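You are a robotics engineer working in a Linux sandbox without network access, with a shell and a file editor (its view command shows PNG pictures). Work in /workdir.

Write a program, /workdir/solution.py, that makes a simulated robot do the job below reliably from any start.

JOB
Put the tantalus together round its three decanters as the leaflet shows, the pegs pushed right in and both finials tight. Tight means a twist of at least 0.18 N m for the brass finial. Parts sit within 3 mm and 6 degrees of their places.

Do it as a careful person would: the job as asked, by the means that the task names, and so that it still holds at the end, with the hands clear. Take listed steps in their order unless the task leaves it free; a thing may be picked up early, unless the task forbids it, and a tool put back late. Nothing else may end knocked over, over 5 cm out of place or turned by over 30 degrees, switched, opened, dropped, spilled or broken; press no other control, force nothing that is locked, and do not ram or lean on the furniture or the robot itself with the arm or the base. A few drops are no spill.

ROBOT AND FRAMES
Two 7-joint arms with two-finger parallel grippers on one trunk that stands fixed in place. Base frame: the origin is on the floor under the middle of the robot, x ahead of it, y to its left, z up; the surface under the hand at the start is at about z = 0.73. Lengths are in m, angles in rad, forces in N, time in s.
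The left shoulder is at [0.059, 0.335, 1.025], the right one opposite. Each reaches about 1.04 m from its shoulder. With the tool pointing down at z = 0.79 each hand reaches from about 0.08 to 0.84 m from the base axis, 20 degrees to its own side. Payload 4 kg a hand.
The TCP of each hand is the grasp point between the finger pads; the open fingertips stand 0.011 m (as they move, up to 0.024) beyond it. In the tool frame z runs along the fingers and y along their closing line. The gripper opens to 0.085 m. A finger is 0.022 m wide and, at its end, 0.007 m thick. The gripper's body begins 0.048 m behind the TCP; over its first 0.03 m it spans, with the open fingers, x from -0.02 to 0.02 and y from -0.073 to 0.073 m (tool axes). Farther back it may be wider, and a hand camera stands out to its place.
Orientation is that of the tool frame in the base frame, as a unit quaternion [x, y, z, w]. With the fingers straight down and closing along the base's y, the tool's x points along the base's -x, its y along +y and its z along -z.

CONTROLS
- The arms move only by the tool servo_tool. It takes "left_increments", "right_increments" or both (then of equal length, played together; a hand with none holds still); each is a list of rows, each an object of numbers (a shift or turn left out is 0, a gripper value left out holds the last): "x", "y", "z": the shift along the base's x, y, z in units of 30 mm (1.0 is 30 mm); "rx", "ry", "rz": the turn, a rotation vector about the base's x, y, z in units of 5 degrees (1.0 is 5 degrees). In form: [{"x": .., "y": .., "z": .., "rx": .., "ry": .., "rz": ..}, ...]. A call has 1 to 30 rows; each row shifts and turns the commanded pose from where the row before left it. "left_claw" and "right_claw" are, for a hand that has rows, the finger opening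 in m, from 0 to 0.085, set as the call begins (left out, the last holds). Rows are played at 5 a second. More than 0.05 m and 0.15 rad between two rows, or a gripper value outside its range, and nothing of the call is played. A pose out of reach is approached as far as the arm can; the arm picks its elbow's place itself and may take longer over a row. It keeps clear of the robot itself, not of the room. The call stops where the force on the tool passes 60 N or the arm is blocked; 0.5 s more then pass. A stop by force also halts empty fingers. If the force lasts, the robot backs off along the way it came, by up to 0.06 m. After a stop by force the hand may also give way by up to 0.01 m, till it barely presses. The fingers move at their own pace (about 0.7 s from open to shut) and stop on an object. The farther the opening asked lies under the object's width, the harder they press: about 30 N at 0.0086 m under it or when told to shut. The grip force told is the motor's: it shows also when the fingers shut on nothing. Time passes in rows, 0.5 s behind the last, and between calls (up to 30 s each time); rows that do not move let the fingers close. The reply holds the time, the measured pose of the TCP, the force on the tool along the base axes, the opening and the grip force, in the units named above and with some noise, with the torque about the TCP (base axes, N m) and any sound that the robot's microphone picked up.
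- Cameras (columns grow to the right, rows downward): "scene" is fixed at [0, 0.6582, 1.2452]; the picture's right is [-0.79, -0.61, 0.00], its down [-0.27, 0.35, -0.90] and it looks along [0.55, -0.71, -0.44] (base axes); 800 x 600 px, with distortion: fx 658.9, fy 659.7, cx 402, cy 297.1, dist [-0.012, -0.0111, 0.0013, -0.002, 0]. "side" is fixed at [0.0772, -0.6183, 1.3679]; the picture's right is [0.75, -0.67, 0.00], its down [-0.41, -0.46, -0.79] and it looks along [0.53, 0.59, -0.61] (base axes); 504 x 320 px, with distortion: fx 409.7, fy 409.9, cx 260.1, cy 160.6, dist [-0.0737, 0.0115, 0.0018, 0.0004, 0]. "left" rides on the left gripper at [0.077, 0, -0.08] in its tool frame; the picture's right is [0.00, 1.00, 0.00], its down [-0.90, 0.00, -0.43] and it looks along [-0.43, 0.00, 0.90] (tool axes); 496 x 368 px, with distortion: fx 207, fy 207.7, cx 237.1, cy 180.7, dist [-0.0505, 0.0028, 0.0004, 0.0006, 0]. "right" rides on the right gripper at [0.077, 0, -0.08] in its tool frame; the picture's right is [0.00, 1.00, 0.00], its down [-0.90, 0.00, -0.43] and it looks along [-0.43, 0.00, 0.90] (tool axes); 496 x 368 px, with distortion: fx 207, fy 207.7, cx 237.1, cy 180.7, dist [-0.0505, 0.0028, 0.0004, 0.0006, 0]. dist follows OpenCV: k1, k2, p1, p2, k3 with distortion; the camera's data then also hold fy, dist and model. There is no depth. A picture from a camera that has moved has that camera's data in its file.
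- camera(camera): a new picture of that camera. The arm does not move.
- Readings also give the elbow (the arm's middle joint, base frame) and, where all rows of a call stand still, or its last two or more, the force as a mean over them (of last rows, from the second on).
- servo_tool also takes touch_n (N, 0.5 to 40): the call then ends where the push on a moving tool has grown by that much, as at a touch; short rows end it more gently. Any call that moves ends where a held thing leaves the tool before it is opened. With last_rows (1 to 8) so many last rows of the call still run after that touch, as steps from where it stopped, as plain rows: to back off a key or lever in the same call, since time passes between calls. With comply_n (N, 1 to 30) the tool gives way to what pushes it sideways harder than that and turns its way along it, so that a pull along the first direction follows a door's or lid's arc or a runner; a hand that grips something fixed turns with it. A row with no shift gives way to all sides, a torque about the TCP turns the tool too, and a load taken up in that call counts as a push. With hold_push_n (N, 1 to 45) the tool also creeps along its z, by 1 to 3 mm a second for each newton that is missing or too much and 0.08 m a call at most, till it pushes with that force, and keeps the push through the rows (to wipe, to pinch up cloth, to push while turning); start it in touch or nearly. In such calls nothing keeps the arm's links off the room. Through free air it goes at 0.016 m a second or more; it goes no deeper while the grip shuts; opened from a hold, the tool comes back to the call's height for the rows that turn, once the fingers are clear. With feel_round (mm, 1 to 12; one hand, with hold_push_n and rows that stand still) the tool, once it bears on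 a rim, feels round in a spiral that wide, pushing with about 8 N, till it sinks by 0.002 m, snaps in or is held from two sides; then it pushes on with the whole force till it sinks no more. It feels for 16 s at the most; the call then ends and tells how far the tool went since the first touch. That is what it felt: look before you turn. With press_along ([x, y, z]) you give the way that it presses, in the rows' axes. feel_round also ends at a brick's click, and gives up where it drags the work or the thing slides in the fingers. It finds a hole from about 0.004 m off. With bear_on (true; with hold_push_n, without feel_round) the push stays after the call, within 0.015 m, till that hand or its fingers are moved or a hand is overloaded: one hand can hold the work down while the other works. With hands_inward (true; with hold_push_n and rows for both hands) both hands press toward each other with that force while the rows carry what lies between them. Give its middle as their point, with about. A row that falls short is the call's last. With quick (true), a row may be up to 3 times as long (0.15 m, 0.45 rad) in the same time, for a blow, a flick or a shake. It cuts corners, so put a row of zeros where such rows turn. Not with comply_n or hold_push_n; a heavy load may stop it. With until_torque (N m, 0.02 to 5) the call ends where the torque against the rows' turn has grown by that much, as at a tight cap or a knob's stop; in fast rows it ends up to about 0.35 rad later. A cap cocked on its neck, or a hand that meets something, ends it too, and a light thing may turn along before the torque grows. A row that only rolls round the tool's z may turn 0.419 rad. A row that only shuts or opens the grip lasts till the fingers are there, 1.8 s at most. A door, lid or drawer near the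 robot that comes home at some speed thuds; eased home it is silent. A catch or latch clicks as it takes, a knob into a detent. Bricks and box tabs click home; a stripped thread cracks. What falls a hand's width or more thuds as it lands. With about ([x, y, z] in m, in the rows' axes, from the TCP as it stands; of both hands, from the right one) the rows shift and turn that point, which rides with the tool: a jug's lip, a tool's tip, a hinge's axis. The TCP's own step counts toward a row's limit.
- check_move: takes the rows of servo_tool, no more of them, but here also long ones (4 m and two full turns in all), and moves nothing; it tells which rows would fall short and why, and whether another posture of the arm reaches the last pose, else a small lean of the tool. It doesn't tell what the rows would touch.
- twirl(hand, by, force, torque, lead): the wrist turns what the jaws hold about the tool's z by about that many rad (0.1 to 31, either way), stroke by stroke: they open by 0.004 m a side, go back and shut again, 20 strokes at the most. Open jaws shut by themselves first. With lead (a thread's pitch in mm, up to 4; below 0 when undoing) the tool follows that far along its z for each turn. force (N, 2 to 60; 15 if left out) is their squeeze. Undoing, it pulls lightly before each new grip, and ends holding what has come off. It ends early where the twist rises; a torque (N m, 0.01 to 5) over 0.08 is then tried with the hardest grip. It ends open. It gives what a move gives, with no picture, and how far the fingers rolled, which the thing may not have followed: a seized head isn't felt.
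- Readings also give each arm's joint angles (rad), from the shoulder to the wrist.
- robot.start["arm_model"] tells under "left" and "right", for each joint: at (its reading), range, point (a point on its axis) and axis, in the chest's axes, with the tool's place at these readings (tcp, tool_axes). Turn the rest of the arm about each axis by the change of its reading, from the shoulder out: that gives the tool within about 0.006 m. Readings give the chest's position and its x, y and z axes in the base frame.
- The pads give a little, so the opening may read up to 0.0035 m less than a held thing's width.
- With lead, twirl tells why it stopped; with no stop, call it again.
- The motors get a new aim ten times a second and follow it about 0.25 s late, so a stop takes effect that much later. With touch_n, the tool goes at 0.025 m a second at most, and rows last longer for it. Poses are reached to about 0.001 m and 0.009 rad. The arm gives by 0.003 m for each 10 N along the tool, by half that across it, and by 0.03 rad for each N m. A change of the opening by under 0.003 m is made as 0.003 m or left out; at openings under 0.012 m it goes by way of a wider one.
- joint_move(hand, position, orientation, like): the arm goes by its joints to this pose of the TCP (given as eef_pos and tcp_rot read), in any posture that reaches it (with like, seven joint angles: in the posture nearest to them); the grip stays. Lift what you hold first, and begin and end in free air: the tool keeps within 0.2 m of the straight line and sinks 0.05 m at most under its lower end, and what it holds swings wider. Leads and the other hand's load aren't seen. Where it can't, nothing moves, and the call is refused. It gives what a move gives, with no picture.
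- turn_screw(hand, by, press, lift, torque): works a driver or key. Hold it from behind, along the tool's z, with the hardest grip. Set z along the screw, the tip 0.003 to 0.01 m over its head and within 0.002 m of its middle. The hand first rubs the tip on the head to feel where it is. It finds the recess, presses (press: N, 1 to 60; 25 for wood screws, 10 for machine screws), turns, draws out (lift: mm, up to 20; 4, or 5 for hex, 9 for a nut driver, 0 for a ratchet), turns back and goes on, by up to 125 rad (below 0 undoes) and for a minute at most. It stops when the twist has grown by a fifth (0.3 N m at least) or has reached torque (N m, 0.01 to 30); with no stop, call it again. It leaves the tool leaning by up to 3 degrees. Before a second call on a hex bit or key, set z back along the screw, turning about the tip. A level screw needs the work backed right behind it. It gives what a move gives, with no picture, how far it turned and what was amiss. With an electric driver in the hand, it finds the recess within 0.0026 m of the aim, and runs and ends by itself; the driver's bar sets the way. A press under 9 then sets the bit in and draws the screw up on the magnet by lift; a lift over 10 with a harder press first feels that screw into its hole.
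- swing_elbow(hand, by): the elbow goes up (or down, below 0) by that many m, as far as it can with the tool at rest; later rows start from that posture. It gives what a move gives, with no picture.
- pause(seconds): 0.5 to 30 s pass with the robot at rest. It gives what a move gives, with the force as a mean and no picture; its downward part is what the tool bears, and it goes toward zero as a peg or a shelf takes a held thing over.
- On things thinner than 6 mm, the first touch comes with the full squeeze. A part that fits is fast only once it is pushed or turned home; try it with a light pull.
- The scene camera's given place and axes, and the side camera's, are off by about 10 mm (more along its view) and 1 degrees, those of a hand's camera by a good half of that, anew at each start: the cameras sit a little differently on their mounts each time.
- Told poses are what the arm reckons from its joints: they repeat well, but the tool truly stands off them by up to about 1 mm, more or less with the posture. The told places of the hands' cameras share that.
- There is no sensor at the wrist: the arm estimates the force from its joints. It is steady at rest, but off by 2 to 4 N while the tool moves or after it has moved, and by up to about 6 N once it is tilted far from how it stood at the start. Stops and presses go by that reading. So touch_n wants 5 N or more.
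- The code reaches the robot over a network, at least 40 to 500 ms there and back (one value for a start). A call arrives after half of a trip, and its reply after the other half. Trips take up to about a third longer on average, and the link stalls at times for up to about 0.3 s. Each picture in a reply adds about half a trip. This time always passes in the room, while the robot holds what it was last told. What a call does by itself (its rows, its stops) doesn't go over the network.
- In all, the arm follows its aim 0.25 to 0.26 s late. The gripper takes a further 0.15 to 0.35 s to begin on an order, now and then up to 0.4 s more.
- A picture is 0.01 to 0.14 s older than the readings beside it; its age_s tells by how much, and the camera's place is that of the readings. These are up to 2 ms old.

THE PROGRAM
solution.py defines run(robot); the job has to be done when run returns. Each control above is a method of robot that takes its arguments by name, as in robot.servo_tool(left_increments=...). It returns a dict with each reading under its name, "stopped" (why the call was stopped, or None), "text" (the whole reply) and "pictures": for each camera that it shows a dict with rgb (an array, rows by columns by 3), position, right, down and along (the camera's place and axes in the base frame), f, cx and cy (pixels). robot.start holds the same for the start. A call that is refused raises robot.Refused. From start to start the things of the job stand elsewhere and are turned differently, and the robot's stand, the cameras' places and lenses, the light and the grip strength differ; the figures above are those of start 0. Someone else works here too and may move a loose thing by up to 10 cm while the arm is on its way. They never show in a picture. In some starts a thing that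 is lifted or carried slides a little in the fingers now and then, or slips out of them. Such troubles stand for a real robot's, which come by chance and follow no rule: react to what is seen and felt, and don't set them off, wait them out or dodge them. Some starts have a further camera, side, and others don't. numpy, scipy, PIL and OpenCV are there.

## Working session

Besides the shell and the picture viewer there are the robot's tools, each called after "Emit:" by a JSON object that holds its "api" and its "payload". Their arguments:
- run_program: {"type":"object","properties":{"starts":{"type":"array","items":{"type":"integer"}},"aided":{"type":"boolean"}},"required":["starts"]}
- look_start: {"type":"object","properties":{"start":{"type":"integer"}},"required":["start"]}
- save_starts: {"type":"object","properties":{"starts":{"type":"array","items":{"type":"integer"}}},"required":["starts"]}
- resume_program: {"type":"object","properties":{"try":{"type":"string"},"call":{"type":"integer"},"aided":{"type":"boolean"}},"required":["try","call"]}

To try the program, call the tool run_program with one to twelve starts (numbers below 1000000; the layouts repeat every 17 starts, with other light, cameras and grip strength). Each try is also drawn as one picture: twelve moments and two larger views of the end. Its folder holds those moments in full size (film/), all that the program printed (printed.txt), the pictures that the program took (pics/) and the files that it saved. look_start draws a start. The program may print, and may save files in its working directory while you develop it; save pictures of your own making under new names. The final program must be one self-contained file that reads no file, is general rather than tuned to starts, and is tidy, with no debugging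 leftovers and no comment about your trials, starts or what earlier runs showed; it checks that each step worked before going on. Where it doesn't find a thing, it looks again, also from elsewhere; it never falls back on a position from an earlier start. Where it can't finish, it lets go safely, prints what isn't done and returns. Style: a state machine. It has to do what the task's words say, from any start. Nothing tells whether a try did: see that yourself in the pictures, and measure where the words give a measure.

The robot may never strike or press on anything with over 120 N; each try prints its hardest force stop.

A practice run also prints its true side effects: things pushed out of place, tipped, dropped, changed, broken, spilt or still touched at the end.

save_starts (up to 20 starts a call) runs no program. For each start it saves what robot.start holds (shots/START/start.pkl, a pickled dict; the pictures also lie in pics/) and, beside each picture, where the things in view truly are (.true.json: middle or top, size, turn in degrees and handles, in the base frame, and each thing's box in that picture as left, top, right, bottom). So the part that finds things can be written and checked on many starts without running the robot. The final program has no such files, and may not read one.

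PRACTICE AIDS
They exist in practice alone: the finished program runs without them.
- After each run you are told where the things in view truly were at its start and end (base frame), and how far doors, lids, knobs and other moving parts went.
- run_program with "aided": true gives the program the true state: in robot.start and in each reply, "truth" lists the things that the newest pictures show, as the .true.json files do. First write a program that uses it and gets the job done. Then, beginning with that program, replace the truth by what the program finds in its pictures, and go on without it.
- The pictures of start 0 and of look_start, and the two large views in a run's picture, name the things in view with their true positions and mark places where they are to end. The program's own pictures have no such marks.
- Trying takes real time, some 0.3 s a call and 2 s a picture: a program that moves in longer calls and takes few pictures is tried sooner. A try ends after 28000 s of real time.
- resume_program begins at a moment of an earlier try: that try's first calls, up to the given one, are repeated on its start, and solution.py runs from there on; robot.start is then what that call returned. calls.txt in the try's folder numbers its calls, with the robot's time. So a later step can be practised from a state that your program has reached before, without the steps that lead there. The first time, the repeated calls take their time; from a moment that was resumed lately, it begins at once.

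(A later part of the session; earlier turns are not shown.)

Emit:
{"api": "run_program", "payload": {"starts": [135,136,137,138,139,140]}}

```text
start 135: the program ran to its end; ended at 1886 s after 1024 calls; force stops 0; side effects: none; picture: runs/044_start135/film.png
truly, at the start (base frame, m): tantalus plinth middle [0.615, -0.058, 0.747], turned -91.0 degrees; green decanter middle [0.854, 0.223, 0.797], turned -128.0 degrees; green stopper middle [0.788, 0.132, 0.756], turned -148.0 degrees; red decanter middle [0.556, 0.179, 0.797], turned 83.0 degrees; red stopper middle [0.759, 0.208, 0.756], turned -39.0 degrees; blue decanter middle [0.669, 0.166, 0.797], turned -124.0 degrees; blue stopper middle [0.448, 0.024, 0.756], turned -30.0 degrees; locking bar middle [0.772, -0.065, 0.759], turned -78.0 degrees; end post middle [0.561, -0.248, 0.753], turned 92.0 degrees; brass peg middle [0.485, -0.032, 0.746], turned 90.0 degrees; end post middle [0.733, -0.366, 0.753], turned 112.0 degrees; brass peg middle [0.485, -0.088, 0.746], turned 90.0 degrees; brass finial middle [0.441, -0.173, 0.743], turned 28.0 degrees; brass finial middle [0.431, -0.336, 0.743], turned 48.0 degrees
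truly, at the end (base frame, m): tantalus plinth middle [0.588, -0.084, 0.747], turned -86.0 degrees; green decanter middle [0.584, -0.013, 0.817], turned 145.0 degrees; green stopper middle [0.584, -0.013, 0.893], turned 174.0 degrees; red decanter middle [0.588, -0.085, 0.817], turned 73.0 degrees; red stopper middle [0.588, -0.085, 0.893], turned -33.0 degrees; blue decanter middle [0.594, -0.156, 0.817], turned -119.0 degrees; blue stopper middle [0.594, -0.156, 0.893], turned -21.0 degrees; locking bar middle [0.589, -0.084, 0.952], turned 94.0 degrees; end post middle [0.579, 0.044, 0.842], turned 93.0 degrees; brass peg middle [0.559, 0.042, 0.749], turned 94.0 degrees; end post middle [0.597, -0.211, 0.842], turned 94.0 degrees; brass peg middle [0.577, -0.213, 0.749], turned 94.0 degrees; brass finial middle [0.579, 0.044, 0.95], turned 12.0 degrees; brass finial middle [0.597, -0.211, 0.95], turned 35.0 degrees; top end middle [0.603, 0.715, 0.752], turned -90.0 degrees
decanters: there is no clear path for the left hand
The tantalus is together.

start 136: the program ran to its end; ended at 2113 s after 1169 calls; force stops 0; side effects: none; picture: runs/044_start136/film.png
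truly, at the start (base frame, m): tantalus plinth middle [0.528, -0.004, 0.747], turned -93.0 degrees; green decanter middle [0.776, 0.291, 0.797], turned 141.0 degrees; green stopper middle [0.478, 0.292, 0.756], turned -23.0 degrees; red decanter middle [0.447, 0.221, 0.797], turned 5.0 degrees; red stopper middle [0.435, 0.129, 0.756], turned 125.0 degrees; blue decanter middle [0.587, 0.226, 0.797], turned 90.0 degrees; blue stopper middle [0.38, 0.078, 0.756], turned 15.0 degrees; locking bar middle [0.679, -0.031, 0.759], turned -90.0 degrees; end post middle [0.481, -0.217, 0.753], turned 81.0 degrees; brass peg middle [0.385, 0.018, 0.746], turned 90.0 degrees; end post middle [0.597, -0.295, 0.753], turned 86.0 degrees; brass peg middle [0.385, -0.038, 0.746], turned 90.0 degrees; brass finial middle [0.336, -0.087, 0.743], turned -168.0 degrees; brass finial middle [0.397, -0.115, 0.743], turned -85.0 degrees
truly, at the end (base frame, m): tantalus plinth middle [0.547, 0.001, 0.747], turned -98.0 degrees; green decanter middle [0.557, 0.073, 0.817], turned -121.0 degrees; green stopper middle [0.557, 0.073, 0.893], turned -17.0 degrees; red decanter middle [0.547, 0.002, 0.817], turned 8.0 degrees; red stopper middle [0.547, 0.003, 0.893], turned 133.0 degrees; blue decanter middle [0.538, -0.07, 0.817], turned 82.0 degrees; blue stopper middle [0.538, -0.07, 0.893], turned 23.0 degrees; locking bar middle [0.547, 0.001, 0.952], turned -98.0 degrees; end post middle [0.565, 0.128, 0.842], turned 81.0 degrees; brass peg middle [0.545, 0.131, 0.749], turned 81.0 degrees; end post middle [0.529, -0.126, 0.842], turned 81.0 degrees; brass peg middle [0.509, -0.123, 0.749], turned 81.0 degrees; brass finial middle [0.565, 0.128, 0.95], turned 180.0 degrees;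 brass finial middle [0.529, -0.126, 0.95], turned -110.0 degrees
finials: the finial slipped out of the fingers
The tantalus is together.

start 137: the program ran to its end; ended at 2165 s after 1194 calls; force stops 0; side effects: none; picture: runs/044_start137/film.png
truly, at the start (base frame, m): tantalus plinth middle [0.691, -0.058, 0.747], turned -99.0 degrees; green decanter middle [0.796, 0.203, 0.797], turned 63.0 degrees; green stopper middle [0.463, -0.196, 0.756], turned -20.0 degrees; red decanter middle [0.578, 0.232, 0.797], turned 134.0 degrees; red stopper middle [0.566, 0.009, 0.756], turned -45.0 degrees; blue decanter middle [0.697, 0.248, 0.797], turned 11.0 degrees; blue stopper middle [0.484, 0.259, 0.756], turned -13.0 degrees; locking bar middle [0.81, -0.019, 0.759], turned 90.0 degrees; end post middle [0.678, -0.249, 0.753], turned 90.0 degrees; brass peg middle [0.535, -0.032, 0.746], turned 90.0 degrees; end post middle [0.617, -0.358, 0.753], turned 113.0 degrees; brass peg middle [0.535, -0.088, 0.746], turned 90.0 degrees; brass finial middle [0.579, -0.148, 0.743], turned -124.0 degrees; brass finial middle [0.483, -0.31, 0.743], turned -9.0 degrees
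truly, at the end (base frame, m): tantalus plinth middle [0.637, -0.078, 0.747], turned -87.0 degrees; green decanter middle [0.634, -0.005, 0.817], turned 96.0 degrees; green stopper middle [0.634, -0.005, 0.893], turned -17.0 degrees; red decanter middle [0.637, -0.079, 0.817], turned 108.0 degrees; red stopper middle [0.637, -0.079, 0.893], turned -40.0 degrees; blue decanter middle [0.643, -0.15, 0.817], turned 13.0 degrees; blue stopper middle [0.643, -0.15, 0.893], turned -12.0 degrees; locking bar middle [0.636, -0.078, 0.952], turned 93.0 degrees; end post middle [0.629, 0.049, 0.843], turned 92.0 degrees; brass peg middle [0.61, 0.048, 0.749], turned 93.0 degrees; end post middle [0.644, -0.206, 0.843], turned 93.0 degrees; brass peg middle [0.625, -0.207, 0.749], turned 94.0 degrees; brass finial middle [0.643, -0.205, 0.95], turned -134.0 degrees; brass finial middle [0.629, 0.049, 0.95], turned -57.0 degrees
make_room: the bar is not where it was
The tantalus is together.

start 138: the program ran to its end; ended at 2430 s after 1378 calls; force stops 0; side effects: none; picture: runs/044_start138/film.png
truly, at the start (base frame, m): tantalus plinth middle [0.565, -0.16, 0.747], turned -89.0 degrees; green decanter middle [0.818, 0.119, 0.797], turned -86.0 degrees; green stopper middle [0.451, -0.256, 0.756], turned 5.0 degrees; red decanter middle [0.507, 0.079, 0.797], turned 80.0 degrees; red stopper middle [0.395, -0.078, 0.756], turned 0.0 degrees; blue decanter middle [0.659, 0.124, 0.797], turned -114.0 degrees; blue stopper middle [0.595, 0.05, 0.756], turned -176.0 degrees; locking bar middle [0.698, -0.117, 0.759], turned 77.0 degrees; end post middle [0.512, -0.355, 0.753], turned 88.0 degrees; brass peg middle [0.435, -0.132, 0.746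], turned 90.0 degrees; end post middle [0.527, -0.461, 0.753], turned 110.0 degrees; brass peg middle [0.435, -0.188, 0.746], turned 90.0 degrees; brass finial middle [0.398, -0.266, 0.743], turned -108.0 degrees; brass finial middle [0.359, -0.398, 0.743], turned 140.0 degrees; tantalus leaflet middle [0.886, -0.243, 0.863], turned -83.0 degrees
truly, at the end (base frame, m): tantalus plinth middle [0.574, -0.152, 0.747], turned -105.0 degrees; green decanter middle [0.594, -0.082, 0.817], turned -86.0 degrees; green stopper middle [0.594, -0.082, 0.893], turned 5.0 degrees; red decanter middle [0.575, -0.152, 0.817], turned 79.0 degrees; red stopper middle [0.575, -0.152, 0.893], turned -2.0 degrees; blue decanter middle [0.556, -0.222, 0.817], turned -114.0 degrees; blue stopper middle [0.556, -0.222, 0.893], turned -176.0 degrees; locking bar middle [0.575, -0.151, 0.952], turned 75.0 degrees; end post middle [0.608, -0.029, 0.842], turned 74.0 degrees; brass peg middle [0.588, -0.023, 0.749], turned 74.0 degrees; end post middle [0.54, -0.275, 0.843], turned 74.0 degrees; brass peg middle [0.521, -0.27, 0.749], turned 74.0 degrees; brass finial middle [0.608, -0.029, 0.95], turned -126.0 degrees; brass finial middle [0.54, -0.275, 0.95], turned 141.0 degrees; top end middle [0.553, 0.615, 0.752], turned -90.0 degrees
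posts: the post is not where it was
The tantalus is together.

start 139: the program ran to its end; ended at 2058 s after 1024 calls; force stops 0; side effects: none; picture: runs/044_start139/film.png
truly, at the start (base frame, m): tantalus plinth middle [0.525, -0.08, 0.747], turned -92.0 degrees; green decanter middle [0.731, 0.13, 0.797], turned 108.0 degrees; green stopper middle [0.308, 0.171, 0.756], turned -114.0 degrees; red decanter middle [0.459, 0.15, 0.797], turned 112.0 degrees; red stopper middle [0.573, 0.235, 0.756], turned 173.0 degrees; blue decanter middle [0.63, 0.147, 0.797], turned 25.0 degrees; blue stopper middle [0.51, 0.266, 0.756], turned -32.0 degrees; locking bar middle [0.677, -0.08, 0.759], turned -83.0 degrees; end post middle [0.576, -0.278, 0.753], turned 95.0 degrees; brass peg middle [0.385, -0.032, 0.746], turned 90.0 degrees; end post middle [0.499, -0.38, 0.753], turned 94.0 degrees; brass peg middle [0.385, -0.088, 0.746], turned 90.0 degrees; brass finial middle [0.356, -0.249, 0.743], turned 165.0 degrees; brass finial middle [0.426, -0.285, 0.743], turned 67.0 degrees; tantalus leaflet middle [0.844, -0.175, 0.863], turned -92.0 degrees
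truly, at the end (base frame, m): tantalus plinth middle [0.538, -0.087, 0.747], turned -100.0 degrees; green decanter middle [0.549, -0.015, 0.817], turned -156.0 degrees; green stopper middle [0.549, -0.015, 0.893], turned -77.0 degrees; red decanter middle [0.539, -0.087, 0.817], turned 116.0 degrees; red stopper middle [0.539, -0.087, 0.893], turned 178.0 degrees; blue decanter middle [0.526, -0.158, 0.817], turned 31.0 degrees; blue stopper middle [0.526, -0.158, 0.893], turned -31.0 degrees; locking bar middle [0.539, -0.087, 0.952], turned -99.0 degrees; end post middle [0.559, 0.039, 0.842], turned 80.0 degrees; brass peg middle [0.54, 0.043, 0.749], turned 81.0 degrees; end post middle [0.517, -0.213, 0.842], turned 79.0 degrees; brass peg middle [0.497, -0.209, 0.749], turned 80.0 degrees; brass finial middle [0.517, -0.213, 0.95], turned 169.0 degrees; brass finial middle [0.559, 0.039, 0.95], turned 39.0 degrees; top end middle [0.503, 0.715, 0.752], turned -90.0 degrees
posts: joint_move was refused: it found no way there; nothing moved
The tantalus is together.

start 140: the program ran to its end; ended at 2419 s after 1223 calls; force stops 0; side effects: none; picture: runs/044_start140/film.png
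truly, at the start (base frame, m): tantalus plinth middle [0.695, -0.033, 0.747], turned -92.0 degrees; green decanter middle [0.84, 0.194, 0.797], turned -107.0 degrees; green stopper middle [0.611, 0.195, 0.756], turned 36.0 degrees; red decanter middle [0.694, 0.196, 0.797], turned -116.0 degrees; red stopper middle [0.555, -0.102, 0.756], turned -47.0 degrees; blue decanter middle [0.715, 0.291, 0.797], turned 98.0 degrees; blue stopper middle [0.473, 0.292, 0.756], turned -85.0 degrees; locking bar middle [0.8, -0.03, 0.759], turned -91.0 degrees; end post middle [0.624, -0.241, 0.753], turned 93.0 degrees; brass peg middle [0.535, 0.018, 0.746], turned 90.0 degrees; end post middle [0.699, -0.338, 0.753], turned 77.0 degrees; brass peg middle [0.535, -0.038, 0.746], turned 90.0 degrees; brass finial middle [0.477, -0.174, 0.743], turned 116.0 degrees; brass finial middle [0.536, -0.34, 0.743], turned -31.0 degrees
truly, at the end (base frame, m): tantalus plinth middle [0.64, -0.041, 0.747], turned -87.0 degrees; green decanter middle [0.636, 0.032, 0.817], turned -89.0 degrees; green stopper middle [0.636, 0.032, 0.893], turned 116.0 degrees; red decanter middle [0.639, -0.042, 0.817], turned -113.0 degrees; red stopper middle [0.639, -0.042, 0.893], turned -47.0 degrees; blue decanter middle [0.642, -0.113, 0.817], turned 106.0 degrees; blue stopper middle [0.642, -0.113, 0.893], turned 25.0 degrees; locking bar middle [0.64, -0.041, 0.952], turned -87.0 degrees; end post middle [0.633, 0.087, 0.842], turned 92.0 degrees; brass peg middle [0.613, 0.086, 0.749], turned 93.0 degrees; end post middle [0.646, -0.169, 0.842], turned 91.0 degrees; brass peg middle [0.626, -0.169, 0.749], turned 92.0 degrees; brass finial middle [0.633, 0.087, 0.95], turned 166.0 degrees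; brass finial middle [0.646, -0.169, 0.95], turned -45.0 degrees
pegs: the finial slipped out of the fingers
stoppers: the green stopper slipped out of the fingers
The tantalus is together.
```

```bash
cd /workdir; cmp solution.py backup/solution_044_final.py
```

```text
(no output)
```

Emit:
{"api": "run_program", "payload": {"starts": [141,142,143,144,145,150]}}

```text
start 141: the program ran to its end; ended at 2532 s after 1371 calls; force stops 0; side effects: none; picture: runs/045_start141/film.png
truly, at the start (base frame, m): tantalus plinth middle [0.664, -0.072, 0.747], turned -90.0 degrees; green decanter middle [0.715, 0.146, 0.797], turned 8.0 degrees; green stopper middle [0.542, 0.039, 0.756], turned -131.0 degrees; red decanter middle [0.599, 0.236, 0.797], turned 122.0 degrees; red stopper middle [0.59, 0.136, 0.756], turned 45.0 degrees; blue decanter middle [0.775, 0.229, 0.797], turned 95.0 degrees; blue stopper middle [0.476, 0.032, 0.756], turned 112.0 degrees; locking bar middle [0.78, -0.09, 0.759], turned -87.0 degrees; end post middle [0.715, -0.282, 0.753], turned 96.0 degrees; brass peg middle [0.535, -0.032, 0.746], turned 90.0 degrees; end post middle [0.675, -0.377, 0.753], turned 95.0 degrees; brass peg middle [0.535, -0.088, 0.746], turned 90.0 degrees; brass finial middle [0.481, -0.182, 0.743], turned 59.0 degrees; brass finial middle [0.532, -0.351, 0.743], turned -12.0 degrees
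truly, at the end (base frame, m): tantalus plinth middle [0.632, -0.085, 0.747], turned -91.0 degrees; green decanter middle [0.633, -0.013, 0.817], turned 7.0 degrees; green stopper middle [0.633, -0.013, 0.893], turned -146.0 degrees; red decanter middle [0.632, -0.086, 0.817], turned 106.0 degrees; red stopper middle [0.632, -0.086, 0.893], turned 58.0 degrees; blue decanter middle [0.632, -0.156, 0.817], turned 95.0 degrees; blue stopper middle [0.632, -0.156, 0.893], turned 112.0 degrees; locking bar middle [0.632, -0.085, 0.952], turned -91.0 degrees; end post middle [0.634, 0.042, 0.842], turned 88.0 degrees; brass peg middle [0.614, 0.043, 0.749], turned 88.0 degrees; end post middle [0.63, -0.213, 0.842], turned 89.0 degrees; brass peg middle [0.61, -0.213, 0.749], turned 89.0 degrees; brass finial middle [0.63, -0.213, 0.95], turned 116.0 degrees; brass finial middle [0.634, 0.042, 0.95], turned -29.0 degrees
pegs: the fingers did not get the peg
pegs: the finial is not where it was
The tantalus is together.

start 142: the program ran to its end; ended at 2314 s after 1177 calls; force stops 0; side effects: none; picture: runs/045_start142/film.png
truly, at the start (base frame, m): tantalus plinth middle [0.694, -0.074, 0.747], turned -95.0 degrees; green decanter middle [0.838, 0.151, 0.797], turned 3.0 degrees; green stopper middle [0.567, 0.028, 0.756], turned 137.0 degrees; red decanter middle [0.596, 0.211, 0.797], turned 145.0 degrees; red stopper middle [0.459, 0.238, 0.756], turned 116.0 degrees; blue decanter middle [0.723, 0.169, 0.797], turned 95.0 degrees; blue stopper middle [0.593, 0.134, 0.756], turned -86.0 degrees; locking bar middle [0.825, -0.053, 0.759], turned -103.0 degrees; end post middle [0.732, -0.276, 0.753], turned 90.0 degrees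; brass peg middle [0.535, -0.032, 0.746], turned 90.0 degrees; end post middle [0.714, -0.368, 0.753], turned 96.0 degrees; brass peg middle [0.535, -0.088, 0.746], turned 90.0 degrees; brass finial middle [0.538, -0.291, 0.743], turned -63.0 degrees; brass finial middle [0.519, -0.386, 0.743], turned 177.0 degrees
truly, at the end (base frame, m): tantalus plinth middle [0.635, -0.075, 0.747], turned -84.0 degrees; green decanter middle [0.628, -0.003, 0.817], turned 39.0 degrees; green stopper middle [0.628, -0.003, 0.893], turned 133.0 degrees; red decanter middle [0.636, -0.076, 0.817], turned 136.0 degrees; red stopper middle [0.636, -0.076, 0.893], turned 120.0 degrees; blue decanter middle [0.644, -0.146, 0.817], turned 29.0 degrees; blue stopper middle [0.644, -0.146, 0.893], turned -123.0 degrees; locking bar middle [0.636, -0.076, 0.952], turned -84.0 degrees; end post middle [0.621, 0.052, 0.842], turned 95.0 degrees; brass peg middle [0.602, 0.05, 0.749], turned 96.0 degrees; end post middle [0.649, -0.202, 0.843], turned 95.0 degrees; brass peg middle [0.63, -0.204, 0.749], turned 95.0 degrees; brass finial middle [0.621, 0.052, 0.95], turned -74.0 degrees; brass finial middle [0.649, -0.202, 0.95], turned 159.0 degrees
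The tantalus is together.

start 143: the program ran to its end; ended at 1898 s after 1046 calls; force stops 0; side effects: none; picture: runs/045_start143/film.png
truly, at the start (base frame, m): tantalus plinth middle [0.555, -0.056, 0.747], turned -94.0 degrees; green decanter middle [0.751, 0.206, 0.797], turned 124.0 degrees; green stopper middle [0.368, 0.274, 0.756], turned 73.0 degrees; red decanter middle [0.505, 0.198, 0.797], turned 118.0 degrees; red stopper middle [0.363, 0.183, 0.756], turned 148.0 degrees; blue decanter middle [0.626, 0.182, 0.797], turned 88.0 degrees; blue stopper middle [0.439, 0.28, 0.756], turned -56.0 degrees; locking bar middle [0.701, -0.029, 0.759], turned -101.0 degrees; end post middle [0.592, -0.263, 0.753], turned 88.0 degrees; brass peg middle [0.435, -0.032, 0.746], turned 90.0 degrees; end post middle [0.566, -0.371, 0.753], turned 65.0 degrees; brass peg middle [0.435, -0.088, 0.746], turned 90.0 degrees; brass finial middle [0.418, -0.154, 0.743], turned 12.0 degrees; brass finial middle [0.431, -0.325, 0.743], turned 161.0 degrees; tantalus leaflet middle [0.897, -0.063, 0.863], turned -89.0 degrees
truly, at the end (base frame, m): tantalus plinth middle [0.551, -0.088, 0.747], turned -90.0 degrees; green decanter middle [0.551, -0.015, 0.817], turned 122.0 degrees; green stopper middle [0.551, -0.015, 0.893], turned 70.0 degrees; red decanter middle [0.551, -0.088, 0.817], turned 119.0 degrees; red stopper middle [0.551, -0.088, 0.893], turned 150.0 degrees; blue decanter middle [0.55, -0.159, 0.817], turned 88.0 degrees; blue stopper middle [0.55, -0.159, 0.893], turned -57.0 degrees; locking bar middle [0.552, -0.088, 0.952], turned 90.0 degrees; end post middle [0.551, 0.04, 0.842], turned 89.0 degrees;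 brass peg middle [0.531, 0.04, 0.749], turned 89.0 degrees; end post middle [0.552, -0.215, 0.843], turned 89.0 degrees; brass peg middle [0.532, -0.215, 0.749], turned 89.0 degrees; brass finial middle [0.551, 0.04, 0.95], turned -6.0 degrees; brass finial middle [0.552, -0.215, 0.95], turned 153.0 degrees
The tantalus is together.

start 144: the program ran to its end; ended at 2698 s after 1266 calls; force stops 0; side effects: none; picture: runs/045_start144/film.png
truly, at the start (base frame, m): tantalus plinth middle [0.633, -0.053, 0.747], turned -98.0 degrees; green decanter middle [0.848, 0.17, 0.797], turned 15.0 degrees; green stopper middle [0.426, -0.015, 0.751], turned -157.0 degrees; red decanter middle [0.548, 0.199, 0.797], turned 9.0 degrees; red stopper middle [0.527, 0.075, 0.756], turned -139.0 degrees; blue decanter middle [0.661, 0.205, 0.797], turned -168.0 degrees; blue stopper middle [0.402, 0.128, 0.756], turned -55.0 degrees; locking bar middle [0.745, -0.07, 0.759], turned -87.0 degrees; end post middle [0.665, -0.261, 0.753], turned 85.0 degrees; brass peg middle [0.485, -0.032, 0.746], turned 91.0 degrees; end post middle [0.599, -0.389, 0.753], turned 99.0 degrees; brass peg middle [0.485, -0.088, 0.746], turned 90.0 degrees; brass finial middle [0.466, -0.177, 0.743], turned 79.0 degrees; brass finial middle [0.49, -0.319, 0.743], turned -171.0 degrees; tantalus leaflet middle [0.923, -0.196, 0.863], turned -93.0 degrees
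truly, at the end (base frame, m): tantalus plinth middle [0.595, -0.078, 0.747], turned -88.0 degrees; green decanter middle [0.592, -0.006, 0.817], turned -28.0 degrees; green stopper middle [0.592, -0.006, 0.893], turned 132.0 degrees; red decanter middle [0.595, -0.079, 0.817], turned -5.0 degrees; red stopper middle [0.595, -0.079, 0.893], turned -134.0 degrees; blue decanter middle [0.598, -0.151, 0.817], turned -165.0 degrees; blue stopper middle [0.598, -0.151, 0.893], turned -90.0 degrees; locking bar middle [0.595, -0.079, 0.952], turned -88.0 degrees; end post middle [0.589, 0.05, 0.842], turned 91.0 degrees; brass peg middle [0.569, 0.049, 0.749], turned 92.0 degrees; end post middle [0.6, -0.207, 0.843], turned -89.0 degrees; brass peg middle [0.58, -0.207, 0.749], turned 91.0 degrees; brass finial middle [0.589, 0.05, 0.95], turned 62.0 degrees; brass finial middle [0.6, -0.207, 0.95], turned -177.0 degrees; top end middle [0.603, 0.715, 0.752], turned -90.0 degrees
posts: the post slipped out of the fingers
move_plinth: the plinth is not where it was
The tantalus is together.

start 145: the program ran to its end; ended at 2111 s after 1153 calls; force stops 0; side effects: none; picture: runs/045_start145/film.png
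truly, at the start (base frame, m): tantalus plinth middle [0.538, -0.01, 0.747], turned -90.0 degrees; green decanter middle [0.714, 0.243, 0.797], turned -171.0 degrees; green stopper middle [0.416, 0.09, 0.756], turned 40.0 degrees; red decanter middle [0.59, 0.303, 0.797], turned -100.0 degrees; red stopper middle [0.443, 0.173, 0.756], turned -148.0 degrees; blue decanter middle [0.561, 0.212, 0.797], turned 22.0 degrees; blue stopper middle [0.441, 0.263, 0.756], turned -29.0 degrees; locking bar middle [0.65, -0.002, 0.759], turned -89.0 degrees; end post middle [0.532, -0.21, 0.753], turned 90.0 degrees; brass peg middle [0.385, 0.018, 0.746], turned 90.0 degrees; end post middle [0.551, -0.306, 0.753], turned 76.0 degrees; brass peg middle [0.385, -0.038, 0.746], turned 90.0 degrees; brass finial middle [0.355, -0.118, 0.743], turned 67.0 degrees; brass finial middle [0.412, -0.327, 0.743], turned 119.0 degrees; tantalus leaflet middle [0.836, -0.049, 0.863], turned -81.0 degrees
truly, at the end (base frame, m): tantalus plinth middle [0.538, -0.02, 0.747], turned -97.0 degrees; green decanter middle [0.547, 0.053, 0.817], turned -179.0 degrees; green stopper middle [0.547, 0.053, 0.893], turned 31.0 degrees; red decanter middle [0.539, -0.019, 0.817], turned -107.0 degrees; red stopper middle [0.539, -0.019, 0.893], turned -152.0 degrees; blue decanter middle [0.528, -0.091, 0.817], turned 30.0 degrees; blue stopper middle [0.528, -0.091, 0.893], turned -20.0 degrees; locking bar middle [0.538, -0.021, 0.952], turned -97.0 degrees; end post middle [0.553, 0.107, 0.842], turned 82.0 degrees; brass peg middle [0.533, 0.11, 0.749], turned 82.0 degrees; end post middle [0.522, -0.147, 0.842], turned 82.0 degrees; brass peg middle [0.502, -0.144, 0.749], turned 82.0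 degrees; brass finial middle [0.553, 0.107, 0.95], turned 39.0 degrees; brass finial middle [0.522, -0.147, 0.95], turned 99.0 degrees; top end middle [0.503, 0.765, 0.752], turned -90.0 degrees
The tantalus is together.

start 150: the program ran to its end; ended at 2168 s after 1150 calls; force stops 0; side effects: none; picture: runs/045_start150/film.png
truly, at the start (base frame, m): tantalus plinth middle [0.568, 0.032, 0.747], turned -90.0 degrees; green decanter middle [0.656, 0.328, 0.797], turned 51.0 degrees; green stopper middle [0.422, 0.109, 0.756], turned 30.0 degrees; red decanter middle [0.474, 0.252, 0.797], turned -118.0 degrees; red stopper middle [0.44, 0.177, 0.756], turned -4.0 degrees; blue decanter middle [0.529, 0.354, 0.797], turned -37.0 degrees; blue stopper middle [0.554, 0.267, 0.756], turned -116.0 degrees; locking bar middle [0.663, 0.102, 0.759], turned 94.0 degrees; end post middle [0.529, -0.163, 0.753], turned 95.0 degrees; brass peg middle [0.385, 0.068, 0.746], turned 90.0 degrees; end post middle [0.617, -0.245, 0.753], turned 100.0 degrees; brass peg middle [0.385, 0.012, 0.746], turned 90.0 degrees; brass finial middle [0.391, -0.08, 0.743], turned 101.0 degrees; brass finial middle [0.433, -0.243, 0.743], turned 109.0 degrees
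truly, at the end (base frame, m): tantalus plinth middle [0.581, 0.054, 0.747], turned -86.0 degrees; green decanter middle [0.575, 0.125, 0.817], turned 85.0 degrees; green stopper middle [0.575, 0.125, 0.893], turned 35.0 degrees; red decanter middle [0.582, 0.055, 0.817], turned -115.0 degrees; red stopper middle [0.582, 0.055, 0.893], turned 8.0 degrees; blue decanter middle [0.586, -0.017, 0.817], turned -27.0 degrees; blue stopper middle [0.587, -0.017, 0.893], turned -112.0 degrees; locking bar middle [0.582, 0.054, 0.952], turned -85.0 degrees; end post middle [0.571, 0.182, 0.842], turned 93.0 degrees; brass peg middle [0.552, 0.18, 0.749], turned 93.0 degrees; end post middle [0.591, -0.073, 0.843], turned 93.0 degrees; brass peg middle [0.571, -0.075, 0.749], turned 94.0 degrees; brass finial middle [0.571, 0.181, 0.95], turned 89.0 degrees; brass finial middle [0.591, -0.073, 0.95], turned 103.0 degrees
finials: the fingers did not get the finial
The tantalus is together.
```

View /workdir/runs/045_start144/film.png

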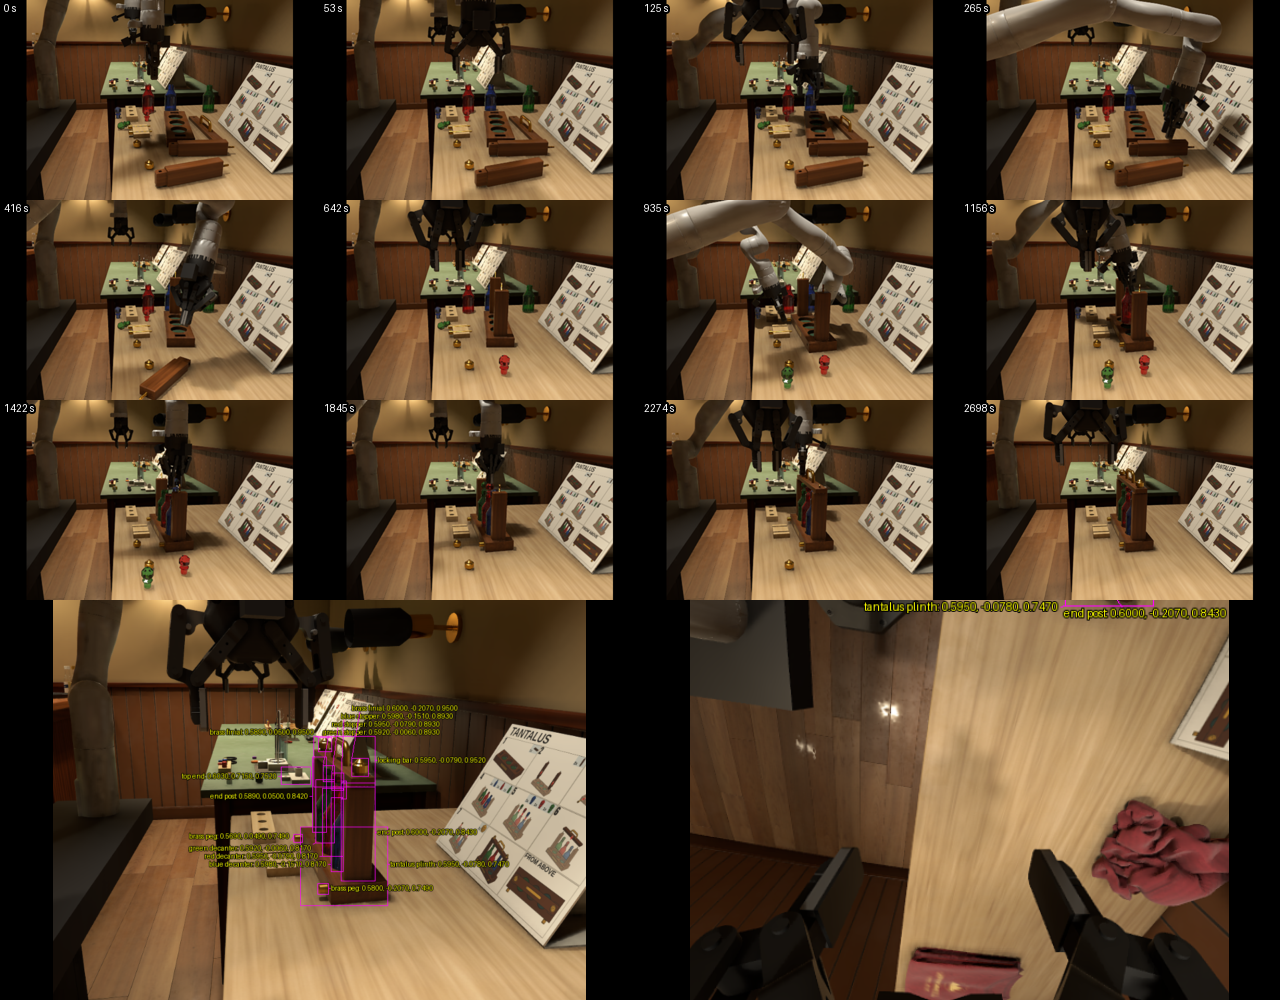

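```bash
cd /workdir; for d in runs/04[45]_*; do cmp solution.py $d/solution.py || echo differs; done; grep -nE "open\(|truth|pickle|imwrite|TODO|start [0-9]|run [0-9]" solution.py; grep -n "^import\|^from\|print(" solution.py; grep -h ": " runs/04[45]_*/printed.txt | sort | uniq -c; for d in runs/04[45]_*; do echo -n "$(grep -c twirl $d/calls.txt) "; done
```

```text
6:import copy
7:import functools
8:import itertools
9:from collections import Counter, namedtuple
11:import cv2
12:import numpy as np
13:from scipy.linalg import block_diag
14:from scipy.spatial.transform import Rotation
2158:                print(f"{state}: {setback}")
2365:            print(f"giving up: {setback}")
2369:        print("Not done: " + ", ".join(left) if left else "All parts are in, but could not be checked.")
2375:        print("The tantalus is together.")
2422:            print(f"the {part.name} has come out of its place")
2539:            print(f"giving up: {setback}")
      1 decanters: there is no clear path for the left hand
      1 finials: the fingers did not get the finial
      1 finials: the finial slipped out of the fingers
      1 make_room: the bar is not where it was
      1 move_plinth: the plinth is not where it was
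      1 pegs: the fingers did not get the peg
      1 pegs: the finial is not where it was
      1 pegs: the finial slipped out of the fingers
      1 posts: joint_move was refused: it found no way there; nothing moved
      1 posts: the post is not where it was
      1 posts: the post slipped out of the fingers
      1 stoppers: the green stopper slipped out of the fingers
8 8 8 8 8 8 8 8 8 8 8 8 
```

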